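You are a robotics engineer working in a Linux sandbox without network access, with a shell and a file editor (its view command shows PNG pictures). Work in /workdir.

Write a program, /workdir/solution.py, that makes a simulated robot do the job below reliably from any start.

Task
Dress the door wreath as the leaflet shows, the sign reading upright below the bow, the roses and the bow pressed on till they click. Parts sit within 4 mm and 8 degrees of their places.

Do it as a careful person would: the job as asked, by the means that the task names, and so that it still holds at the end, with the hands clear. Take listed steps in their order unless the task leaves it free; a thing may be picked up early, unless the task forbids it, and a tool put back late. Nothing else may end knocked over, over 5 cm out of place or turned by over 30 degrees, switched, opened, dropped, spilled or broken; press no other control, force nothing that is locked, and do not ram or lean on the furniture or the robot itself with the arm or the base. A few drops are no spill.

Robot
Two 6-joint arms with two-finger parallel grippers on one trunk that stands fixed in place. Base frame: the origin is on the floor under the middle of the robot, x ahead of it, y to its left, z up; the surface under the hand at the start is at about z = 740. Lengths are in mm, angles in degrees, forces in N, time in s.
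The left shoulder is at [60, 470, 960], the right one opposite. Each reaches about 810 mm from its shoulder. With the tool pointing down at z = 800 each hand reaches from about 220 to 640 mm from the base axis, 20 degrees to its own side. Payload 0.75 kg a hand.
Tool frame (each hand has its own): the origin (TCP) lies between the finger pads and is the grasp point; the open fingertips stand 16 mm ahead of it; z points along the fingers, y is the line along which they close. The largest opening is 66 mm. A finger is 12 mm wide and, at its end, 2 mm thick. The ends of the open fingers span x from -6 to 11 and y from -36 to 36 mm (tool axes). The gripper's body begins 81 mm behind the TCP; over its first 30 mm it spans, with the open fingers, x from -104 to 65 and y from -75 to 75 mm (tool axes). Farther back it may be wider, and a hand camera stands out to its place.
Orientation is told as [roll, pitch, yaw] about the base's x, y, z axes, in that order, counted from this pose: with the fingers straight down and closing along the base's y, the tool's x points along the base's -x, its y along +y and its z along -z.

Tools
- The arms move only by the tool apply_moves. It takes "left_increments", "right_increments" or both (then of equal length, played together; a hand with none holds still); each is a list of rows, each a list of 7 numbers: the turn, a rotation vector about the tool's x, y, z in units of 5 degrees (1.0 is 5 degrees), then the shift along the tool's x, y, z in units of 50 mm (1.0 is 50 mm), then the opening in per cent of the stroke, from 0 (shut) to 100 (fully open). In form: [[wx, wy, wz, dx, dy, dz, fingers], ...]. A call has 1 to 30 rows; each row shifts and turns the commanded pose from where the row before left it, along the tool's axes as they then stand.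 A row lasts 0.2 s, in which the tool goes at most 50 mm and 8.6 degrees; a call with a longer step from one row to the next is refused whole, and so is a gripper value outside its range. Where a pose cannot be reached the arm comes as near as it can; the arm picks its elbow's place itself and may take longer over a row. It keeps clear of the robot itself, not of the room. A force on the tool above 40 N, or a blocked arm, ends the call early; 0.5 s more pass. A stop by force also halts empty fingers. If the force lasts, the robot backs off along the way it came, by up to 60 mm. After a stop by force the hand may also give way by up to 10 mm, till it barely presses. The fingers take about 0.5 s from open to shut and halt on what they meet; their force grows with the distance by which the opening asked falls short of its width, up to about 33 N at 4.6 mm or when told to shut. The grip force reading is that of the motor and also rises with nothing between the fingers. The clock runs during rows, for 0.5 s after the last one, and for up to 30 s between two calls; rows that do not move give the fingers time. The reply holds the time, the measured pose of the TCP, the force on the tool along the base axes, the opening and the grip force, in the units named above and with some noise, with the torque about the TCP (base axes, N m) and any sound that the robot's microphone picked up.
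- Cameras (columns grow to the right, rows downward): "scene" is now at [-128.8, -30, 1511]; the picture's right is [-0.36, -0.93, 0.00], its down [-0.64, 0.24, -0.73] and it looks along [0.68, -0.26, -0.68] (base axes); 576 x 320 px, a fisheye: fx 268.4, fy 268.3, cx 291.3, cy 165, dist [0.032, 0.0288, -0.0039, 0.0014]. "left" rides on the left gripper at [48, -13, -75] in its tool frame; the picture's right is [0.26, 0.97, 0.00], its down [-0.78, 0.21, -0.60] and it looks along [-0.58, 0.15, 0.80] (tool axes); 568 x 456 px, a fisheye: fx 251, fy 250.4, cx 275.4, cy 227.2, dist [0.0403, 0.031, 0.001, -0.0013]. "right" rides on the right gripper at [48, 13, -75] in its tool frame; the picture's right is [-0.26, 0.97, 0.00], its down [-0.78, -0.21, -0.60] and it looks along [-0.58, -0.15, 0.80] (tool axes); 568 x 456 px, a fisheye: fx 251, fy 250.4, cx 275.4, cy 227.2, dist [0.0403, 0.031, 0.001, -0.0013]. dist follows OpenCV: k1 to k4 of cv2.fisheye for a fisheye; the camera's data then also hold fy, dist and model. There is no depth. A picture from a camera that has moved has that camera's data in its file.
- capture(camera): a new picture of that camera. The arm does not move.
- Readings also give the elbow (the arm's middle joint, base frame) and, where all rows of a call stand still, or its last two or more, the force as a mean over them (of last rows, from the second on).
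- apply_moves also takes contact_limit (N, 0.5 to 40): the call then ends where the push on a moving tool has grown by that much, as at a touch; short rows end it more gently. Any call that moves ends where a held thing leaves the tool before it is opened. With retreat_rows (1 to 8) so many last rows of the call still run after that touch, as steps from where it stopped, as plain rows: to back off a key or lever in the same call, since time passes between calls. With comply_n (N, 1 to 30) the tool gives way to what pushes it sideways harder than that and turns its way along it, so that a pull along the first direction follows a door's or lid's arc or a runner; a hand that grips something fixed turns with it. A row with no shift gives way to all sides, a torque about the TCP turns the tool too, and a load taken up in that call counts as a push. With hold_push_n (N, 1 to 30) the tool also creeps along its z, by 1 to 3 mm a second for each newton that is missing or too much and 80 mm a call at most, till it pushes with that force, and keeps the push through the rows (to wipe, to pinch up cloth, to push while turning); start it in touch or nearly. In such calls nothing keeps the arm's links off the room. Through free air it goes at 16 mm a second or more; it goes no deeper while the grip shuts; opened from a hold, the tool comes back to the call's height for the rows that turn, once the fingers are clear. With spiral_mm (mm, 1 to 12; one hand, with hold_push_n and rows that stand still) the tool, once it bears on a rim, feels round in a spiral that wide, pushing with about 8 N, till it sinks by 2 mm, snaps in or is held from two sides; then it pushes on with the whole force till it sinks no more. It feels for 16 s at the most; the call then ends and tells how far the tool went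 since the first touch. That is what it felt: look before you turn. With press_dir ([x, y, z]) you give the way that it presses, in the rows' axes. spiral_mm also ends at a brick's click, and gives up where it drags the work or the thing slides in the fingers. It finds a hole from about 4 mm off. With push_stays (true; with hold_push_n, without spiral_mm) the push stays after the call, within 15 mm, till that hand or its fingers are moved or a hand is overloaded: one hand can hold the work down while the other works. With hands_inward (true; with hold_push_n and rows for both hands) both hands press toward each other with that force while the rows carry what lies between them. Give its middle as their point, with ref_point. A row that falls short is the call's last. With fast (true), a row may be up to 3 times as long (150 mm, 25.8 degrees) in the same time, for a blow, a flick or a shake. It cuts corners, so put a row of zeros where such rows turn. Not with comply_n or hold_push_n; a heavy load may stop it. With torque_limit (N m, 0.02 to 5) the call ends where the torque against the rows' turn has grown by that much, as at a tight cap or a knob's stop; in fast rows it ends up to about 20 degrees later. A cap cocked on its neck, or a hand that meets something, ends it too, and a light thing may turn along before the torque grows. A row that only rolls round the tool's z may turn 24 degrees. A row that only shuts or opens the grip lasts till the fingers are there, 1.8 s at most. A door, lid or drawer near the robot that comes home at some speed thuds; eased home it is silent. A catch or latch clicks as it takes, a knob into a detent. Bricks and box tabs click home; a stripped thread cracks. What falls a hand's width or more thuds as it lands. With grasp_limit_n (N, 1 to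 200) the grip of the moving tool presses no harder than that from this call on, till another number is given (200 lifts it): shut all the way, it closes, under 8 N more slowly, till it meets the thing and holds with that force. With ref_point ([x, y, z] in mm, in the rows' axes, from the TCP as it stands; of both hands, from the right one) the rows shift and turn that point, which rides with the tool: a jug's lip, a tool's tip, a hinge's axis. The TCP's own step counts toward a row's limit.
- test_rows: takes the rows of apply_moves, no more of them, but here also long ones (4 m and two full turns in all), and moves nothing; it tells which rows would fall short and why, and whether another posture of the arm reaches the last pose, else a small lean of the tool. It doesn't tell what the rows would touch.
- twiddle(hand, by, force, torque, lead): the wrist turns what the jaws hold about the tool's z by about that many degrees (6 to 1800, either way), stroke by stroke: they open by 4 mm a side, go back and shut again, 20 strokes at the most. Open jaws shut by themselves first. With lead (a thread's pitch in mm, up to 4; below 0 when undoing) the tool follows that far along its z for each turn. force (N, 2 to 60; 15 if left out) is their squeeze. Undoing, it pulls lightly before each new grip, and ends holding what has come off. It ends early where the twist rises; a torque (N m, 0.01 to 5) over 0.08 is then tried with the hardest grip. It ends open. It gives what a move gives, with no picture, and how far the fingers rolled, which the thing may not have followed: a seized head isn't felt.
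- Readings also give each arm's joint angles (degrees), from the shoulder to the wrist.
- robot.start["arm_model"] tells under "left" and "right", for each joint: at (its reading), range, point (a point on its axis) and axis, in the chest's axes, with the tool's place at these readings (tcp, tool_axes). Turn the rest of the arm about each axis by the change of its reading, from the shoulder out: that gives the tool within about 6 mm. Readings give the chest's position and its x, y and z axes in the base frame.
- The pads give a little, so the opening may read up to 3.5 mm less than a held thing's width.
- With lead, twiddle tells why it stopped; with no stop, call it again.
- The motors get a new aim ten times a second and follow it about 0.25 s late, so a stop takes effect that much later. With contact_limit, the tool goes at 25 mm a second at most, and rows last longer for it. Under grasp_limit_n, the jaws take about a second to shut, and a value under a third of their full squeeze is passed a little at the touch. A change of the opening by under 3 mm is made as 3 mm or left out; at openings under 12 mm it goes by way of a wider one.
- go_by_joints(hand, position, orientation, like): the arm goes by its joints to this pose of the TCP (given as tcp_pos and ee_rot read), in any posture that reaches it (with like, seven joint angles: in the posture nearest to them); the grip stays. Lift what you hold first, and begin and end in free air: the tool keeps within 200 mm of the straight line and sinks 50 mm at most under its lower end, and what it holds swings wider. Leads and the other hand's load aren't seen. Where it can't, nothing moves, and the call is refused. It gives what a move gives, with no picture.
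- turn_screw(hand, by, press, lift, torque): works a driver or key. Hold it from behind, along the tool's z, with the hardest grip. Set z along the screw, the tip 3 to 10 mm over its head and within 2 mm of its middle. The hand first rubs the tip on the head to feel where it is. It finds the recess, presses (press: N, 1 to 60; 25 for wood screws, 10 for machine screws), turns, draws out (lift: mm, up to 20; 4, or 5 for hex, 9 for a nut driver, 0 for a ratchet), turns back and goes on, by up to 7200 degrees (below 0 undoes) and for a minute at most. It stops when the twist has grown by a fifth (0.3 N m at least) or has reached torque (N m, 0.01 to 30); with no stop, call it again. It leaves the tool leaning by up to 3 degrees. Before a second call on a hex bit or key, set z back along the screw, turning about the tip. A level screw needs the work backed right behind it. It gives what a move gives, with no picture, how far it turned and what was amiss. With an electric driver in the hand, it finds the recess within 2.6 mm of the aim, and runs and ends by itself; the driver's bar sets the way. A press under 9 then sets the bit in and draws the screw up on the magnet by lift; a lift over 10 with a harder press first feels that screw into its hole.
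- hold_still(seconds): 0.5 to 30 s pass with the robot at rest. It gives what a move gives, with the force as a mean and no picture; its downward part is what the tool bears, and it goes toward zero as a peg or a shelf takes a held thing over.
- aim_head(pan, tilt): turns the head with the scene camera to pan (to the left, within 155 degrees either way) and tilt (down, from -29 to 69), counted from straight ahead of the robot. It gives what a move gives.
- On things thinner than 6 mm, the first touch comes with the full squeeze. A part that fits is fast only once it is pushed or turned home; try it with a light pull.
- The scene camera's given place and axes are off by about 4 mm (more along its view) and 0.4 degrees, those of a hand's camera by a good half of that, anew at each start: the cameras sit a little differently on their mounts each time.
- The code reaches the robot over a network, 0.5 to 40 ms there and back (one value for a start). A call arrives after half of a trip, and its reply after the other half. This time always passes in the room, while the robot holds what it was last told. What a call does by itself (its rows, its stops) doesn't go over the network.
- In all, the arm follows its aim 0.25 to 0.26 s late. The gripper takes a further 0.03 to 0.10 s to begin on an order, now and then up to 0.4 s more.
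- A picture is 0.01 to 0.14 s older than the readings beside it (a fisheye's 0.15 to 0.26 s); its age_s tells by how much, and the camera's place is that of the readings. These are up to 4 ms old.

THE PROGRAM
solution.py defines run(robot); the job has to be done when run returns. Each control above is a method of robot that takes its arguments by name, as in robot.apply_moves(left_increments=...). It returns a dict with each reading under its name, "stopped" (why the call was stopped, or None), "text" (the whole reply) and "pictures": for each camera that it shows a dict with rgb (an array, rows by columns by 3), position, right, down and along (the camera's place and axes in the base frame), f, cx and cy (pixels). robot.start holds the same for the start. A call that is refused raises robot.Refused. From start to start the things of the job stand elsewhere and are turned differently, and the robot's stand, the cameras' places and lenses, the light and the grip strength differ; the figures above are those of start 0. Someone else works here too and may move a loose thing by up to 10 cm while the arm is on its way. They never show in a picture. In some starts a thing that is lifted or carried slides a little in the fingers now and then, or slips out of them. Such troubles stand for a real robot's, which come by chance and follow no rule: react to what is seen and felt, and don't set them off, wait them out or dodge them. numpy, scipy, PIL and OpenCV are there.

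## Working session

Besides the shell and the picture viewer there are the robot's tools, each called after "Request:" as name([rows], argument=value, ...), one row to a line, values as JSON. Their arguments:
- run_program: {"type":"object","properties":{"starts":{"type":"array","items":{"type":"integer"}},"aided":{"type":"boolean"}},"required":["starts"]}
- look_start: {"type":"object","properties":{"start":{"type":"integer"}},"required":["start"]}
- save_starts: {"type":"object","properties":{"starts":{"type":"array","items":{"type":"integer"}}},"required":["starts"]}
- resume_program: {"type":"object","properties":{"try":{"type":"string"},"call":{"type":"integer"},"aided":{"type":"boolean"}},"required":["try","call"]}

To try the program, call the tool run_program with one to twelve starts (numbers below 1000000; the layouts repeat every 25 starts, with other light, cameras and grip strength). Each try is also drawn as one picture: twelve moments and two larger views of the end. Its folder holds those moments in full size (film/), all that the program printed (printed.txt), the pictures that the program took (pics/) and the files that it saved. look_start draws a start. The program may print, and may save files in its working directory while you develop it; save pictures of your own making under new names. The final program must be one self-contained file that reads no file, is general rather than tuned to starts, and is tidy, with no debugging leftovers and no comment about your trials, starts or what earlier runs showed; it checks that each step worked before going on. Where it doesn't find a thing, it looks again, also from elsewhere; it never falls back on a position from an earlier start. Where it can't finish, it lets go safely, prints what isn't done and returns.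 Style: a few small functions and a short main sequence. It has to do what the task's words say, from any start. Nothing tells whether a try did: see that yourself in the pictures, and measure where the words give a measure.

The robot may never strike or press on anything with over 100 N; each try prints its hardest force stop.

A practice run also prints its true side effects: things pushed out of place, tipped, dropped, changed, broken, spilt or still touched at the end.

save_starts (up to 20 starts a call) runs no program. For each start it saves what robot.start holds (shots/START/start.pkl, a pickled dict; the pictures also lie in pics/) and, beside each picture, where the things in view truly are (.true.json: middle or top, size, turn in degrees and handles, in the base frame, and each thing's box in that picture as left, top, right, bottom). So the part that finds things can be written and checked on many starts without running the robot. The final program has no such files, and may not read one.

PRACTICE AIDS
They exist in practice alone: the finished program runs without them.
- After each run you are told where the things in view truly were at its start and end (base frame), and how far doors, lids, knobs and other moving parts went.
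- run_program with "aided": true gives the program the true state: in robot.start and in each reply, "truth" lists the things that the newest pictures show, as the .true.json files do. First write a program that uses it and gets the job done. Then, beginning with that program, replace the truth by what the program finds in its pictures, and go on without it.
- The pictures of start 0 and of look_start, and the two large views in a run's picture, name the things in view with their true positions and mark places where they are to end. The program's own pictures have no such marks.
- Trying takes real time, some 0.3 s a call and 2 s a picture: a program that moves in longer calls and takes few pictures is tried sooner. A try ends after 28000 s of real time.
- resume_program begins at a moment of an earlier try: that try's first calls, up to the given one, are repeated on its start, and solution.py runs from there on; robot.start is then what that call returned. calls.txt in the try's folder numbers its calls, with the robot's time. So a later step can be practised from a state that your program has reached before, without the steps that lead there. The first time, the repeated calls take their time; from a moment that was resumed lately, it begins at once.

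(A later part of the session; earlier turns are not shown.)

Request:
run_program(starts=[300,303,304,305,306,307,308,310,313,314,316,318])

```text
start 300: the program ran to its end; ended at 1452 s after 996 calls; force stops 0; side effects: none; picture: runs/062_start300/film.png
truly, at the start (base frame, mm): vine ring middle [490.0, -70.0, 772.0], turned -90.0 degrees; leaf rosette middle [638.0, 267.0, 754.0], turned 117.0 degrees; leaf rosette middle [617.0, 141.0, 754.0], turned -65.0 degrees; leaf rosette middle [496.0, 292.0, 754.0], turned 13.0 degrees; leaf rosette middle [504.0, 144.0, 754.0], turned -15.0 degrees; welcome sign middle [380.0, 195.0, 761.0], turned -90.0 degrees; hanging loop middle [612.0, -270.0, 754.0], turned -90.0 degrees; red rose head middle [365.0, -260.0, 771.0], turned -90.0 degrees; red rose head middle [412.0, -381.0, 771.0], turned 167.0 degrees; red rose head middle [587.0, -456.0, 771.0], turned -92.0 degrees; red rose head middle [511.0, -537.0, 762.0], turned -33.0 degrees; white rose head middle [526.0, -352.0, 769.0], turned -52.0 degrees; white rose head middle [437.0, -257.0, 769.0], turned -11.0 degrees; white rose head middle [399.0, -524.0, 760.0], turned 123.0 degrees; gold bow middle [665.0, -381.0, 763.0], turned 179.0 degrees; wreath board middle [495.0, -70.0, 749.0], turned -90.0 degrees
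truly, at the end (base frame, mm): vine ring middle [428.0, -84.0, 772.0], turned -81.0 degrees; leaf rosette middle [372.0, -162.0, 791.0], turned 59.0 degrees; leaf rosette middle [567.0, 290.0, 754.0], turned 11.0 degrees; leaf rosette middle [475.0, 215.0, 754.0], turned 11.0 degrees; leaf rosette middle [369.0, -169.0, 780.0], turned -85.0 degrees; welcome sign middle [380.0, 195.0, 761.0], turned -90.0 degrees; hanging loop middle [612.0, -270.0, 754.0], turned -90.0 degrees; red rose head middle [365.0, -260.0, 771.0], turned -90.0 degrees; red rose head middle [412.0, -381.0, 771.0], turned 167.0 degrees; red rose head middle [587.0, -456.0, 771.0], turned -92.0 degrees; red rose head middle [511.0, -537.0, 762.0], turned -33.0 degrees; white rose head middle [526.0, -352.0, 769.0], turned -52.0 degrees; white rose head middle [437.0, -257.0, 769.0], turned -11.0 degrees; white rose head middle [399.0, -524.0, 760.0], turned 123.0 degrees; gold bow middle [665.0, -381.0, 763.0], turned 179.0 degrees; folded pink t-shirt middle [495.0, 475.0, 771.0], turned -89.0 degrees
Not done: the leaf rosette on the bottom right peg (the leaf rosette would not go onto its peg).
Not done: the leaf rosette on the top right peg (not put on).
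Not done: the leaf rosette on the bottom left peg (not put on).
Not done: the leaf rosette on the top left peg (not put on).
Not done: the sign on the left peg (not put on).
Not done: the hanging loop on the top peg (not put on).
Not done: the red rose on the top left peg (not put on).
Not done: the red rose on the bottom left peg (not put on).
Not done: the red rose on the top right peg (not put on).
Not done: the red rose on the bottom right peg (not put on).
Not done: the white rose on the left peg (not put on).
Not done: the white rose on the bottom peg (not put on).
Not done: the white rose on the right peg (not put on).
Not done: the bow on the top peg (not put on).

start 303: the program ran to its end; ended at 2064 s after 1517 calls; force stops 0; side effects: none; picture: runs/062_start303/film.png
truly, at the start (base frame, mm): vine ring middle [490.0, 80.0, 772.0], turned -90.0 degrees; leaf rosette middle [668.0, 433.0, 754.0], turned 80.0 degrees; leaf rosette middle [640.0, 305.0, 754.0], turned -126.0 degrees; leaf rosette middle [487.0, 436.0, 754.0], turned -106.0 degrees; leaf rosette middle [504.0, 294.0, 754.0], turned -15.0 degrees; welcome sign middle [380.0, 345.0, 761.0], turned -90.0 degrees; hanging loop middle [612.0, -120.0, 754.0], turned -90.0 degrees; red rose head middle [365.0, -110.0, 771.0], turned -90.0 degrees; red rose head middle [473.0, -193.0, 771.0], turned -21.0 degrees; red rose head middle [343.0, -231.0, 771.0], turned 87.0 degrees; red rose head middle [593.0, -405.0, 762.0], turned 6.0 degrees; white rose head middle [440.0, -417.0, 760.0], turned 34.0 degrees; white rose head middle [513.0, -99.0, 769.0], turned 55.0 degrees; white rose head middle [447.0, -280.0, 769.0], turned -90.0 degrees; gold bow middle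 [649.0, -258.0, 763.0], turned 45.0 degrees; wreath board middle [495.0, 80.0, 749.0], turned -90.0 degrees
truly, at the end (base frame, mm): vine ring middle [422.0, 32.0, 772.0], turned -87.0 degrees; leaf rosette middle [491.0, 109.0, 780.0], turned 57.0 degrees; leaf rosette middle [493.0, -37.0, 780.0], turned -159.0 degrees; leaf rosette middle [344.0, 97.0, 780.0], turned -159.0 degrees; leaf rosette middle [356.0, -47.0, 780.0], turned -88.0 degrees; welcome sign middle [423.0, 31.0, 777.0], turned -87.0 degrees; hanging loop middle [555.0, 38.0, 779.0], turned -87.0 degrees; red rose head middle [490.0, 106.0, 808.0], turned -94.0 degrees; red rose head middle [348.0, 99.0, 808.0], turned 77.0 degrees; red rose head middle [496.0, -35.0, 808.0], turned 32.0 degrees; red rose head middle [355.0, -42.0, 808.0], turned 79.0 degrees; white rose head middle [427.0, -68.0, 807.0], turned 39.0 degrees; white rose head middle [418.0, 132.0, 807.0], turned 14.0 degrees; white rose head middle [322.0, 27.0, 807.0], turned -32.0 degrees; gold bow middle [510.0, 36.0, 800.0], turned -85.0 degrees; folded pink t-shirt middle [495.0, 625.0, 771.0], turned -89.0 degrees
The wreath is dressed.

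start 304: the program ran to its end; ended at 2313 s after 1652 calls; force stops 0; side effects: none; picture: runs/062_start304/film.png
truly, at the start (base frame, mm): vine ring middle [533.0, -64.0, 772.0], turned -91.0 degrees; leaf rosette middle [677.0, 284.0, 754.0], turned 16.0 degrees; leaf rosette middle [675.0, 131.0, 754.0], turned -63.0 degrees; leaf rosette middle [550.0, 268.0, 754.0], turned -41.0 degrees; leaf rosette middle [549.0, 149.0, 754.0], turned -16.0 degrees; welcome sign middle [426.0, 202.0, 761.0], turned -91.0 degrees; hanging loop middle [652.0, -266.0, 754.0], turned -91.0 degrees; red rose head middle [419.0, -252.0, 771.0], turned -145.0 degrees; red rose head middle [503.0, -523.0, 762.0], turned -49.0 degrees; red rose head middle [372.0, -431.0, 771.0], turned 92.0 degrees; red rose head middle [563.0, -363.0, 771.0], turned -5.0 degrees; white rose head middle [384.0, -365.0, 769.0], turned -3.0 degrees; white rose head middle [563.0, -274.0, 769.0], turned 49.0 degrees; white rose head middle [452.0, -423.0, 769.0], turned -166.0 degrees; gold bow middle [704.0, -458.0, 763.0], turned 64.0 degrees; wreath board middle [538.0, -65.0, 749.0], turned -91.0 degrees
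truly, at the end (base frame, mm): vine ring middle [411.0, -111.0, 772.0], turned -86.0 degrees; leaf rosette middle [481.0, -37.0, 780.0], turned -14.0 degrees; leaf rosette middle [486.0, -181.0, 780.0], turned -87.0 degrees; leaf rosette middle [336.0, -49.0, 780.0], turned -86.0 degrees; leaf rosette middle [345.0, -190.0, 780.0], turned -89.0 degrees; welcome sign middle [412.0, -111.0, 777.0], turned -86.0 degrees; hanging loop middle [543.0, -104.0, 779.0], turned -88.0 degrees; red rose head middle [477.0, -36.0, 808.0], turned -36.0 degrees; red rose head middle [345.0, -186.0, 808.0], turned 4.0 degrees; red rose head middle [486.0, -177.0, 808.0], turned -131.0 degrees; red rose head middle [336.0, -45.0, 808.0], turned -1.0 degrees; white rose head middle [311.0, -117.0, 807.0], turned 55.0 degrees; white rose head middle [405.0, -11.0, 807.0], turned 23.0 degrees; white rose head middle [417.0, -211.0, 807.0], turned -160.0 degrees; gold bow middle [498.0, -106.0, 800.0], turned -86.0 degrees; folded pink t-shirt middle [545.0, 475.0, 771.0], turned -89.0 degrees
The wreath is dressed.

start 305: the program ran to its end; ended at 2199 s after 1591 calls; force stops 0; side effects: none; picture: runs/062_start305/film.png
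truly, at the start (base frame, mm): vine ring middle [413.0, 27.0, 772.0], turned -95.0 degrees; leaf rosette middle [656.0, 193.0, 754.0], turned 3.0 degrees; leaf rosette middle [617.0, -11.0, 754.0], turned -100.0 degrees; leaf rosette middle [503.0, 363.0, 754.0], turned -40.0 degrees; leaf rosette middle [504.0, 244.0, 754.0], turned -15.0 degrees; welcome sign middle [380.0, 295.0, 761.0], turned -90.0 degrees; hanging loop middle [609.0, -132.0, 754.0], turned -71.0 degrees; red rose head middle [365.0, -160.0, 771.0], turned -90.0 degrees; red rose head middle [460.0, -235.0, 771.0], turned 105.0 degrees; red rose head middle [324.0, -351.0, 771.0], turned 156.0 degrees; red rose head middle [583.0, -389.0, 759.0], turned 67.0 degrees; white rose head middle [365.0, -245.0, 769.0], turned -90.0 degrees; white rose head middle [496.0, -156.0, 769.0], turned 101.0 degrees; white rose head middle [416.0, -418.0, 760.0], turned 135.0 degrees; gold bow middle [621.0, -275.0, 763.0], turned -36.0 degrees; wreath board middle [495.0, 30.0, 749.0], turned -90.0 degrees
truly, at the end (base frame, mm): vine ring middle [410.0, 32.0, 772.0], turned -94.0 degrees; leaf rosette middle [488.0, 100.0, 780.0], turned 47.0 degrees; leaf rosette middle [338.0, -36.0, 780.0], turned -22.0 degrees; leaf rosette middle [344.0, 103.0, 780.0], turned -95.0 degrees; leaf rosette middle [475.0, -48.0, 780.0], turned -95.0 degrees; welcome sign middle [410.0, 32.0, 777.0], turned -94.0 degrees; hanging loop middle [542.0, 24.0, 779.0], turned -92.0 degrees; red rose head middle [485.0, 97.0, 808.0], turned -113.0 degrees; red rose head middle [344.0, 107.0, 808.0], turned 81.0 degrees; red rose head middle [476.0, -44.0, 808.0], turned 54.0 degrees; red rose head middle [335.0, -34.0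, 808.0], turned -85.0 degrees; white rose head middle [310.0, 38.0, 807.0], turned -61.0 degrees; white rose head middle [417.0, 131.0, 807.0], turned 64.0 degrees; white rose head middle [403.0, -68.0, 807.0], turned 134.0 degrees; gold bow middle [497.0, 25.0, 800.0], turned -93.0 degrees; folded pink t-shirt middle [495.0, 576.0, 771.0], turned -89.0 degrees
The wreath is dressed.

start 306: the program ran to its end; ended at 1978 s after 1420 calls; force stops 0; side effects: none; picture: runs/062_start306/film.png
truly, at the start (base frame, mm): vine ring middle [440.0, 80.0, 772.0], turned -90.0 degrees; leaf rosette middle [565.0, 411.0, 754.0], turned -90.0 degrees; leaf rosette middle [591.0, 298.0, 754.0], turned 119.0 degrees; leaf rosette middle [453.0, 413.0, 754.0], turned -40.0 degrees; leaf rosette middle [454.0, 294.0, 754.0], turned -15.0 degrees; welcome sign middle [330.0, 345.0, 761.0], turned -90.0 degrees; hanging loop middle [562.0, -120.0, 754.0], turned -90.0 degrees; red rose head middle [619.0, -24.0, 771.0], turned 59.0 degrees; red rose head middle [400.0, -195.0, 771.0], turned -90.0 degrees; red rose head middle [301.0, -263.0, 771.0], turned 124.0 degrees; red rose head middle [541.0, -340.0, 759.0], turned -6.0 degrees; white rose head middle [287.0, -398.0, 760.0], turned 97.0 degrees; white rose head middle [463.0, -117.0, 769.0], turned 155.0 degrees; white rose head middle [395.0, -365.0, 760.0], turned -16.0 degrees; gold bow middle [667.0, -282.0, 754.0], turned -167.0 degrees; wreath board middle [445.0, 80.0, 749.0], turned -90.0 degrees
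truly, at the end (base frame, mm): vine ring middle [382.0, 24.0, 772.0], turned -87.0 degrees; leaf rosette middle [446.0, 97.0, 780.0], turned -159.0 degrees; leaf rosette middle [454.0, -39.0, 780.0], turned 128.0 degrees; leaf rosette middle [309.0, 87.0, 780.0], turned -87.0 degrees; leaf rosette middle [316.0, -54.0, 780.0], turned -85.0 degrees; welcome sign middle [383.0, 25.0, 777.0], turned -87.0 degrees; hanging loop middle [515.0, 30.0, 779.0], turned -89.0 degrees; red rose head middle [449.0, 99.0, 808.0], turned 61.0 degrees; red rose head middle [308.0, 91.0, 808.0], turned 28.0 degrees; red rose head middle [457.0, -43.0, 808.0], turned 29.0 degrees; red rose head middle [316.0, -50.0, 808.0], turned -169.0 degrees; white rose head middle [388.0, -76.0, 807.0], turned 97.0 degrees; white rose head middle [377.0, 124.0, 807.0], turned 114.0 degrees; white rose head middle [283.0, 19.0, 807.0], turned -178.0 degrees; gold bow middle [470.0, 28.0, 800.0], turned -85.0 degrees; folded pink t-shirt middle [445.0, 625.0, 771.0], turned -89.0 degrees
The wreath is dressed.

start 307: the program ran to its end; ended at 2130 s after 1545 calls; force stops 0; side effects: none; picture: runs/062_start307/film.png
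truly, at the start (base frame, mm): vine ring middle [490.0, 30.0, 772.0], turned -90.0 degrees; leaf rosette middle [640.0, 388.0, 754.0], turned 120.0 degrees; leaf rosette middle [638.0, 245.0, 754.0], turned 99.0 degrees; leaf rosette middle [503.0, 363.0, 754.0], turned -40.0 degrees; leaf rosette middle [504.0, 244.0, 754.0], turned -15.0 degrees; welcome sign middle [380.0, 295.0, 761.0], turned -90.0 degrees; hanging loop middle [612.0, -170.0, 754.0], turned -90.0 degrees; red rose head middle [343.0, -170.0, 771.0], turned 90.0 degrees; red rose head middle [402.0, -406.0, 762.0], turned 89.0 degrees; red rose head middle [331.0, -318.0, 771.0], turned 75.0 degrees; red rose head middle [455.0, -228.0, 771.0], turned -13.0 degrees; white rose head middle [548.0, -330.0, 769.0], turned -108.0 degrees; white rose head middle [503.0, -138.0, 769.0], turned 54.0 degrees; white rose head middle [447.0, -330.0, 769.0], turned -90.0 degrees; gold bow middle [654.0, -272.0, 763.0], turned -58.0 degrees; wreath board middle [495.0, 30.0, 749.0], turned -90.0 degrees
truly, at the end (base frame, mm): vine ring middle [418.0, -33.0, 772.0], turned -84.0 degrees; leaf rosette middle [483.0, 49.0, 780.0], turned 61.0 degrees; leaf rosette middle [498.0, -92.0, 780.0], turned 60.0 degrees; leaf rosette middle [341.0, 26.0, 780.0], turned -83.0 degrees; leaf rosette middle [359.0, -111.0, 780.0], turned -13.0 degrees; welcome sign middle [418.0, -32.0, 777.0], turned -84.0 degrees; hanging loop middle [549.0, -17.0, 779.0], turned -81.0 degrees; red rose head middle [481.0, 45.0, 808.0], turned 72.0 degrees; red rose head middle [355.0, -110.0, 808.0], turned 135.0 degrees; red rose head middle [495.0, -96.0, 808.0], turned 2.0 degrees; red rose head middle [340.0, 31.0,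 808.0], turned -42.0 degrees; white rose head middle [428.0, -132.0, 807.0], turned -112.0 degrees; white rose head middle [408.0, 67.0, 807.0], turned 24.0 degrees; white rose head middle [318.0, -43.0, 807.0], turned -18.0 degrees; gold bow middle [505.0, -23.0, 800.0], turned -89.0 degrees; folded pink t-shirt middle [495.0, 576.0, 771.0], turned -89.0 degrees
The wreath is dressed.

start 308: the program ran to its end; ended at 2233 s after 1563 calls; force stops 0; side effects: none; picture: runs/062_start308/film.png
truly, at the start (base frame, mm): vine ring middle [490.0, 38.0, 772.0], turned -87.0 degrees; leaf rosette middle [651.0, 393.0, 754.0], turned -180.0 degrees; leaf rosette middle [646.0, 262.0, 754.0], turned -2.0 degrees; leaf rosette middle [477.0, 391.0, 754.0], turned 81.0 degrees; leaf rosette middle [535.0, 283.0, 754.0], turned -178.0 degrees; welcome sign middle [368.0, 298.0, 761.0], turned -87.0 degrees; hanging loop middle [611.0, -139.0, 754.0], turned 125.0 degrees; red rose head middle [341.0, -150.0, 771.0], turned 173.0 degrees; red rose head middle [432.0, -421.0, 762.0], turned 161.0 degrees; red rose head middle [338.0, -474.0, 762.0], turned -106.0 degrees; red rose head middle [552.0, -274.0, 771.0], turned -88.0 degrees; white rose head middle [342.0, -256.0, 769.0], turned 67.0 degrees; white rose head middle [502.0, -168.0, 769.0], turned -21.0 degrees; white rose head middle [412.0, -242.0, 769.0], turned 92.0 degrees; gold bow middle [655.0, -304.0, 763.0], turned 74.0 degrees; wreath board middle [495.0, 38.0, 749.0], turned -87.0 degrees
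truly, at the end (base frame, mm): vine ring middle [418.0, -18.0, 772.0], turned -89.0 degrees; leaf rosette middle [484.0, 52.0, 780.0], turned -161.0 degrees; leaf rosette middle [494.0, -89.0, 780.0], turned -16.0 degrees; leaf rosette middle [348.0, 55.0, 780.0], turned 55.0 degrees; leaf rosette middle [346.0, -87.0, 780.0], turned 128.0 degrees; welcome sign middle [418.0, -18.0, 777.0], turned -89.0 degrees; hanging loop middle [551.0, -18.0, 779.0], turned -91.0 degrees; red rose head middle [488.0, 53.0, 808.0], turned -130.0 degrees; red rose head middle [490.0, -88.0, 808.0], turned -73.0 degrees; red rose head middle [349.0, -90.0, 808.0], turned -81.0 degrees; red rose head middle [346.0, 51.0, 808.0], turned -90.0 degrees; white rose head middle [318.0, -20.0, 807.0], turned 139.0 degrees; white rose head middle [417.0, 82.0, 807.0], turned 128.0 degrees; white rose head middle [420.0, -118.0, 807.0], turned 72.0 degrees; gold bow middle [506.0, -17.0, 800.0], turned -90.0 degrees; folded pink t-shirt middle [495.0, 575.0, 771.0], turned -89.0 degrees
The wreath is dressed.

start 310: the program ran to its end; ended at 1875 s after 1370 calls; force stops 0; side effects: none; picture: runs/062_start310/film.png
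truly, at the start (base frame, mm): vine ring middle [490.0, -20.0, 772.0], turned -90.0 degrees; leaf rosette middle [667.0, 330.0, 754.0], turned -45.0 degrees; leaf rosette middle [617.0, 192.0, 754.0], turned -65.0 degrees; leaf rosette middle [525.0, 341.0, 754.0], turned 14.0 degrees; leaf rosette middle [504.0, 194.0, 754.0], turned -15.0 degrees; welcome sign middle [380.0, 245.0, 761.0], turned -90.0 degrees; hanging loop middle [612.0, -220.0, 754.0], turned -90.0 degrees; red rose head middle [325.0, -141.0, 771.0], turned -179.0 degrees; red rose head middle [372.0, -472.0, 762.0], turned -29.0 degrees; red rose head middle [365.0, -380.0, 771.0], turned -90.0 degrees; red rose head middle [539.0, -331.0, 771.0], turned -7.0 degrees; white rose head middle [343.0, -241.0, 769.0], turned -148.0 degrees; white rose head middle [514.0, -204.0, 769.0], turned -173.0 degrees; white rose head middle [472.0, -472.0, 760.0], turned 89.0 degrees; gold bow middle [662.0, -395.0, 763.0], turned -99.0 degrees; wreath board middle [495.0, -20.0, 749.0], turned -90.0 degrees
truly, at the end (base frame, mm): vine ring middle [422.0, -23.0, 772.0], turned -90.0 degrees; leaf rosette middle [493.0, 44.0, 780.0], turned -91.0 degrees; leaf rosette middle [489.0, -94.0, 780.0], turned -163.0 degrees; leaf rosette middle [355.0, 46.0, 780.0], turned -17.0 degrees; leaf rosette middle [353.0, -98.0, 780.0], turned -87.0 degrees; welcome sign middle [422.0, -22.0, 777.0], turned -90.0 degrees; hanging loop middle [554.0, -23.0, 779.0], turned -91.0 degrees; red rose head middle [492.0, 48.0, 808.0], turned 9.0 degrees; red rose head middle [352.0, -94.0, 808.0], turned 19.0 degrees; red rose head middle [493.0, -93.0, 808.0], turned 34.0 degrees; red rose head middle [351.0,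 47.0, 808.0], turned -8.0 degrees; white rose head middle [322.0, -24.0, 807.0], turned -119.0 degrees; white rose head middle [421.0, 77.0, 807.0], turned -109.0 degrees; white rose head middle [423.0, -123.0, 807.0], turned 99.0 degrees; gold bow middle [510.0, -22.0, 800.0], turned -90.0 degrees; folded pink t-shirt middle [495.0, 526.0, 771.0], turned -89.0 degrees
The wreath is dressed.

start 313: the program ran to its end; ended at 1861 s after 1365 calls; force stops 0; side effects: none; picture: runs/062_start313/film.png
truly, at the start (base frame, mm): vine ring middle [490.0, -20.0, 772.0], turned -90.0 degrees; leaf rosette middle [668.0, 348.0, 754.0], turned 98.0 degrees; leaf rosette middle [642.0, 174.0, 754.0], turned -139.0 degrees; leaf rosette middle [490.0, 345.0, 754.0], turned 176.0 degrees; leaf rosette middle [504.0, 194.0, 754.0], turned -15.0 degrees; welcome sign middle [380.0, 245.0, 761.0], turned -90.0 degrees; hanging loop middle [612.0, -220.0, 754.0], turned -90.0 degrees; red rose head middle [365.0, -210.0, 771.0], turned -90.0 degrees; red rose head middle [424.0, -294.0, 771.0], turned -120.0 degrees; red rose head middle [355.0, -440.0, 759.0], turned -173.0 degrees; red rose head middle [559.0, -516.0, 762.0], turned -171.0 degrees; white rose head middle [516.0, -291.0, 769.0], turned -86.0 degrees; white rose head middle [450.0, -210.0, 769.0], turned -90.0 degrees; white rose head middle [447.0, -380.0, 769.0], turned -90.0 degrees; gold bow middle [633.0, -332.0, 763.0], turned -167.0 degrees; wreath board middle [495.0, -20.0, 749.0], turned -90.0 degrees
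truly, at the end (base frame, mm): vine ring middle [420.0, -38.0, 772.0], turned -88.0 degrees; leaf rosette middle [491.0, 38.0, 780.0], turned 56.0 degrees; leaf rosette middle [489.0, -108.0, 780.0], turned -161.0 degrees; leaf rosette middle [345.0, 33.0, 780.0], turned 131.0 degrees; leaf rosette middle [352.0, -115.0, 780.0], turned -88.0 degrees; welcome sign middle [421.0, -38.0, 777.0], turned -88.0 degrees; hanging loop middle [552.0, -35.0, 779.0], turned -90.0 degrees; red rose head middle [489.0, 35.0, 808.0], turned -168.0 degrees; red rose head middle [347.0, 31.0, 808.0], turned 168.0 degrees; red rose head middle [493.0, -107.0, 808.0], turned -25.0 degrees; red rose head middle [351.0, -111.0, 808.0], turned -93.0 degrees; white rose head middle [320.0, -41.0, 807.0], turned 36.0 degrees; white rose head middle [417.0, 62.0, 807.0], turned -152.0 degrees; white rose head middle [423.0, -138.0, 807.0], turned -91.0 degrees; gold bow middle [507.0, -35.0, 800.0], turned -92.0 degrees; folded pink t-shirt middle [495.0, 526.0, 771.0], turned -89.0 degrees
The wreath is dressed.

start 314: the program ran to its end; ended at 2024 s after 1486 calls; force stops 0; side effects: none; picture: runs/062_start314/film.png
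truly, at the start (base frame, mm): vine ring middle [490.0, 30.0, 772.0], turned -90.0 degrees; leaf rosette middle [667.0, 363.0, 754.0], turned -141.0 degrees; leaf rosette middle [644.0, 236.0, 754.0], turned 135.0 degrees; leaf rosette middle [503.0, 362.0, 754.0], turned -40.0 degrees; leaf rosette middle [504.0, 244.0, 754.0], turned -15.0 degrees; welcome sign middle [380.0, 295.0, 761.0], turned -90.0 degrees; hanging loop middle [612.0, -170.0, 754.0], turned -90.0 degrees; red rose head middle [325.0, 25.0, 771.0], turned 0.0 degrees; red rose head middle [450.0, -311.0, 771.0], turned -54.0 degrees; red rose head middle [325.0, -331.0, 771.0], turned 99.0 degrees; red rose head middle [580.0, -445.0, 762.0], turned -128.0 degrees; white rose head middle [365.0, -219.0, 769.0], turned 114.0 degrees; white rose head middle [527.0, -153.0, 769.0], turned -1.0 degrees; white rose head middle [420.0, -422.0, 760.0], turned 9.0 degrees; gold bow middle [666.0, -346.0, 763.0], turned -180.0 degrees; wreath board middle [495.0, 30.0, 749.0], turned -90.0 degrees
truly, at the end (base frame, mm): vine ring middle [417.0, 28.0, 772.0], turned -90.0 degrees; leaf rosette middle [485.0, 103.0, 780.0], turned 126.0 degrees; leaf rosette middle [486.0, -39.0, 780.0], turned 128.0 degrees; leaf rosette middle [346.0, 94.0, 780.0], turned -93.0 degrees; leaf rosette middle [351.0, -44.0, 780.0], turned -18.0 degrees; welcome sign middle [417.0, 29.0, 777.0], turned -90.0 degrees; hanging loop middle [550.0, 29.0, 779.0], turned -90.0 degrees; red rose head middle [487.0, 100.0, 808.0], turned 68.0 degrees; red rose head middle [346.0, 98.0, 808.0], turned -91.0 degrees; red rose head middle [489.0, -42.0, 808.0], turned 11.0 degrees; red rose head middle [347.0, -43.0, 808.0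], turned -50.0 degrees; white rose head middle [317.0, 27.0, 807.0], turned 141.0 degrees; white rose head middle [417.0, 128.0, 807.0], turned -41.0 degrees; white rose head middle [418.0, -72.0, 807.0], turned 16.0 degrees; gold bow middle [505.0, 29.0, 800.0], turned -90.0 degrees; folded pink t-shirt middle [495.0, 575.0, 771.0], turned -89.0 degrees
The wreath is dressed.

start 316: the program ran to its end; ended at 2195 s after 1558 calls; force stops 0; side effects: none; picture: runs/062_start316/film.png
truly, at the start (base frame, mm): vine ring middle [440.0, 130.0, 772.0], turned -90.0 degrees; leaf rosette middle [730.0, 396.0, 745.0], turned 110.0 degrees; leaf rosette middle [596.0, 351.0, 754.0], turned -61.0 degrees; leaf rosette middle [451.0, 477.0, 754.0], turned 63.0 degrees; leaf rosette middle [454.0, 344.0, 754.0], turned -15.0 degrees; welcome sign middle [330.0, 395.0, 761.0], turned -90.0 degrees; hanging loop middle [554.0, -61.0, 754.0], turned 48.0 degrees; red rose head middle [322.0, -39.0, 771.0], turned 107.0 degrees; red rose head middle [400.0, -145.0, 771.0], turned -90.0 degrees; red rose head middle [301.0, -329.0, 762.0], turned 106.0 degrees; red rose head middle [479.0, -342.0, 762.0], turned -3.0 degrees; white rose head middle [315.0, -145.0, 769.0], turned -90.0 degrees; white rose head middle [456.0, -38.0, 769.0], turned 106.0 degrees; white rose head middle [388.0, -221.0, 769.0], turned -85.0 degrees; gold bow middle [592.0, -201.0, 763.0], turned -100.0 degrees; wreath board middle [445.0, 130.0, 749.0], turned -90.0 degrees
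truly, at the end (base frame, mm): vine ring middle [378.0, 79.0, 772.0], turned -88.0 degrees; leaf rosette middle [449.0, 152.0, 780.0], turned -15.0 degrees; leaf rosette middle [451.0, 7.0, 780.0], turned -91.0 degrees; leaf rosette middle [307.0, 151.0, 780.0], turned 56.0 degrees; leaf rosette middle [313.0, 5.0, 780.0], turned -18.0 degrees; welcome sign middle [378.0, 79.0, 777.0], turned -88.0 degrees; hanging loop middle [510.0, 83.0, 779.0], turned -89.0 degrees; red rose head middle [446.0, 153.0, 808.0], turned 145.0 degrees; red rose head middle [305.0, 147.0, 808.0], turned -110.0 degrees; red rose head middle [310.0, 6.0, 808.0], turned -63.0 degrees; red rose head middle [451.0, 11.0, 808.0], turned 109.0 degrees; white rose head middle [278.0, 76.0, 807.0], turned -98.0 degrees; white rose head middle [374.0, 179.0, 807.0], turned -147.0 degrees; white rose head middle [382.0, -21.0, 807.0], turned -57.0 degrees; gold bow middle [465.0, 82.0, 800.0], turned -87.0 degrees; folded pink t-shirt middle [445.0, 675.0, 771.0], turned -89.0 degrees
The wreath is dressed.

start 318: the program ran to its end; ended at 2284 s after 1639 calls; force stops 0; side effects: none; picture: runs/062_start318/film.png
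truly, at the start (base frame, mm): vine ring middle [490.0, -70.0, 772.0], turned -90.0 degrees; leaf rosette middle [731.0, 309.0, 745.0], turned 63.0 degrees; leaf rosette middle [617.0, 141.0, 754.0], turned -65.0 degrees; leaf rosette middle [503.0, 262.0, 754.0], turned -40.0 degrees; leaf rosette middle [504.0, 144.0, 754.0], turned -15.0 degrees; welcome sign middle [380.0, 195.0, 761.0], turned -90.0 degrees; hanging loop middle [612.0, -270.0, 754.0], turned -90.0 degrees; red rose head middle [321.0, -199.0, 771.0], turned -10.0 degrees; red rose head middle [443.0, -373.0, 771.0], turned 23.0 degrees; red rose head middle [332.0, -490.0, 759.0], turned 113.0 degrees; red rose head middle [528.0, -543.0, 762.0], turned 159.0 degrees; white rose head middle [365.0, -345.0, 769.0], turned -90.0 degrees; white rose head middle [507.0, -247.0, 769.0], turned -105.0 degrees; white rose head middle [418.0, -452.0, 769.0], turned -30.0 degrees; gold bow middle [647.0, -458.0, 763.0], turned -36.0 degrees; wreath board middle [495.0, -70.0, 749.0], turned -90.0 degrees
truly, at the end (base frame, mm): vine ring middle [424.0, -51.0, 772.0], turned -87.0 degrees; leaf rosette middle [492.0, 27.0, 780.0], turned 59.0 degrees; leaf rosette middle [496.0, -114.0, 780.0], turned 128.0 degrees; leaf rosette middle [349.0, 11.0, 780.0], turned -88.0 degrees; leaf rosette middle [362.0, -127.0, 780.0], turned -14.0 degrees; welcome sign middle [424.0, -52.0, 777.0], turned -86.0 degrees; hanging loop middle [556.0, -44.0, 779.0], turned -88.0 degrees; red rose head middle [490.0, 24.0, 808.0], turned -65.0 degrees; red rose head middle [349.0, 15.0, 808.0], turned -7.0 degrees; red rose head middle [499.0, -117.0, 808.0], turned -125.0 degrees; red rose head middle [358.0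, -126.0, 808.0], turned -132.0 degrees; white rose head middle [324.0, -57.0, 807.0], turned -28.0 degrees; white rose head middle [418.0, 49.0, 807.0], turned -39.0 degrees; white rose head middle [430.0, -151.0, 807.0], turned -31.0 degrees; gold bow middle [511.0, -46.0, 800.0], turned -86.0 degrees; folded pink t-shirt middle [495.0, 475.0, 771.0], turned -89.0 degrees
The wreath is dressed.
```

```bash
cd /workdir && cmp solution.py old/solution_062.py && ls runs/062_start300 && ls runs/062_start300/pics | wc -l && cat runs/062_start300/printed.txt | head -3; cat tmp/tidy.py; head -5 runs/062_start300/calls.txt
```

```text
calls.txt
film
film.png
pics
printed.txt
solution.py
382
Not done: the leaf rosette on the bottom right peg (the leaf rosette would not go onto its peg).
Not done: the leaf rosette on the top right peg (not put on).
Not done: the leaf rosette on the bottom left peg (not put on).
exec(open('/workdir/dev/lib.py').read())
class Tidy:
    def __init__(s,run,start,near):
        s.d=f'/workdir/runs/{run:03d}_start{start}'
        s.F={int(os.path.basename(f).split('_')[0]):f for f in glob.glob(s.d+'/pics/*.png') if '/000_' not in f}
        s.bench=Bench(Rb(shot(start))); s.arms={a.name:a for a in s.bench.arms}
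        N=sorted(s.F); sc=[n for n in N if 'scene' in s.F[n]]; rings={}
        centre=ring_centre([View(s.pic(sc[0]))],(490,0),(250,350))[0]
        for arm,a,b in zip(s.bench.arms,sc[-3:],sc[-2:]):
            arm.errors,rings[arm.name],_=calibrate(arm,s.views(a+1,b-1),centre)
        k=np.rint((yaw_of(rings['left'])-yaw_of(rings['right']))/45)
        s.bench.ring=rings['right']; s.arms['left'].base=rings['right']@turn('z',45*k)@inverse(rings['left'])
        s.first=[n for n in N if n>sc[-1]][:12]
        s.bench.board=find_board([s.view(n) for n in s.first],s.bench.ring[:3,3])
    def pic(s,n):
        p=json.load(open(s.F[n][:-4]+'.json')); p['rgb']=cv2.imread(s.F[n])[...,::-1]; return p
    def view(s,n,width=66):
        arm=s.arms[s.F[n].split('_')[-1][:-4]]; arm.width=width; return View(s.pic(n),arm)
    def views(s,a,b): return [s.view(n) for n in sorted(s.F) if a<=n<=b]
1 2.4 s apply_moves
2 6.6 s apply_moves
3 7.7 s aim_head
4 8.7 s hold_still
5 8.7 s capture
```

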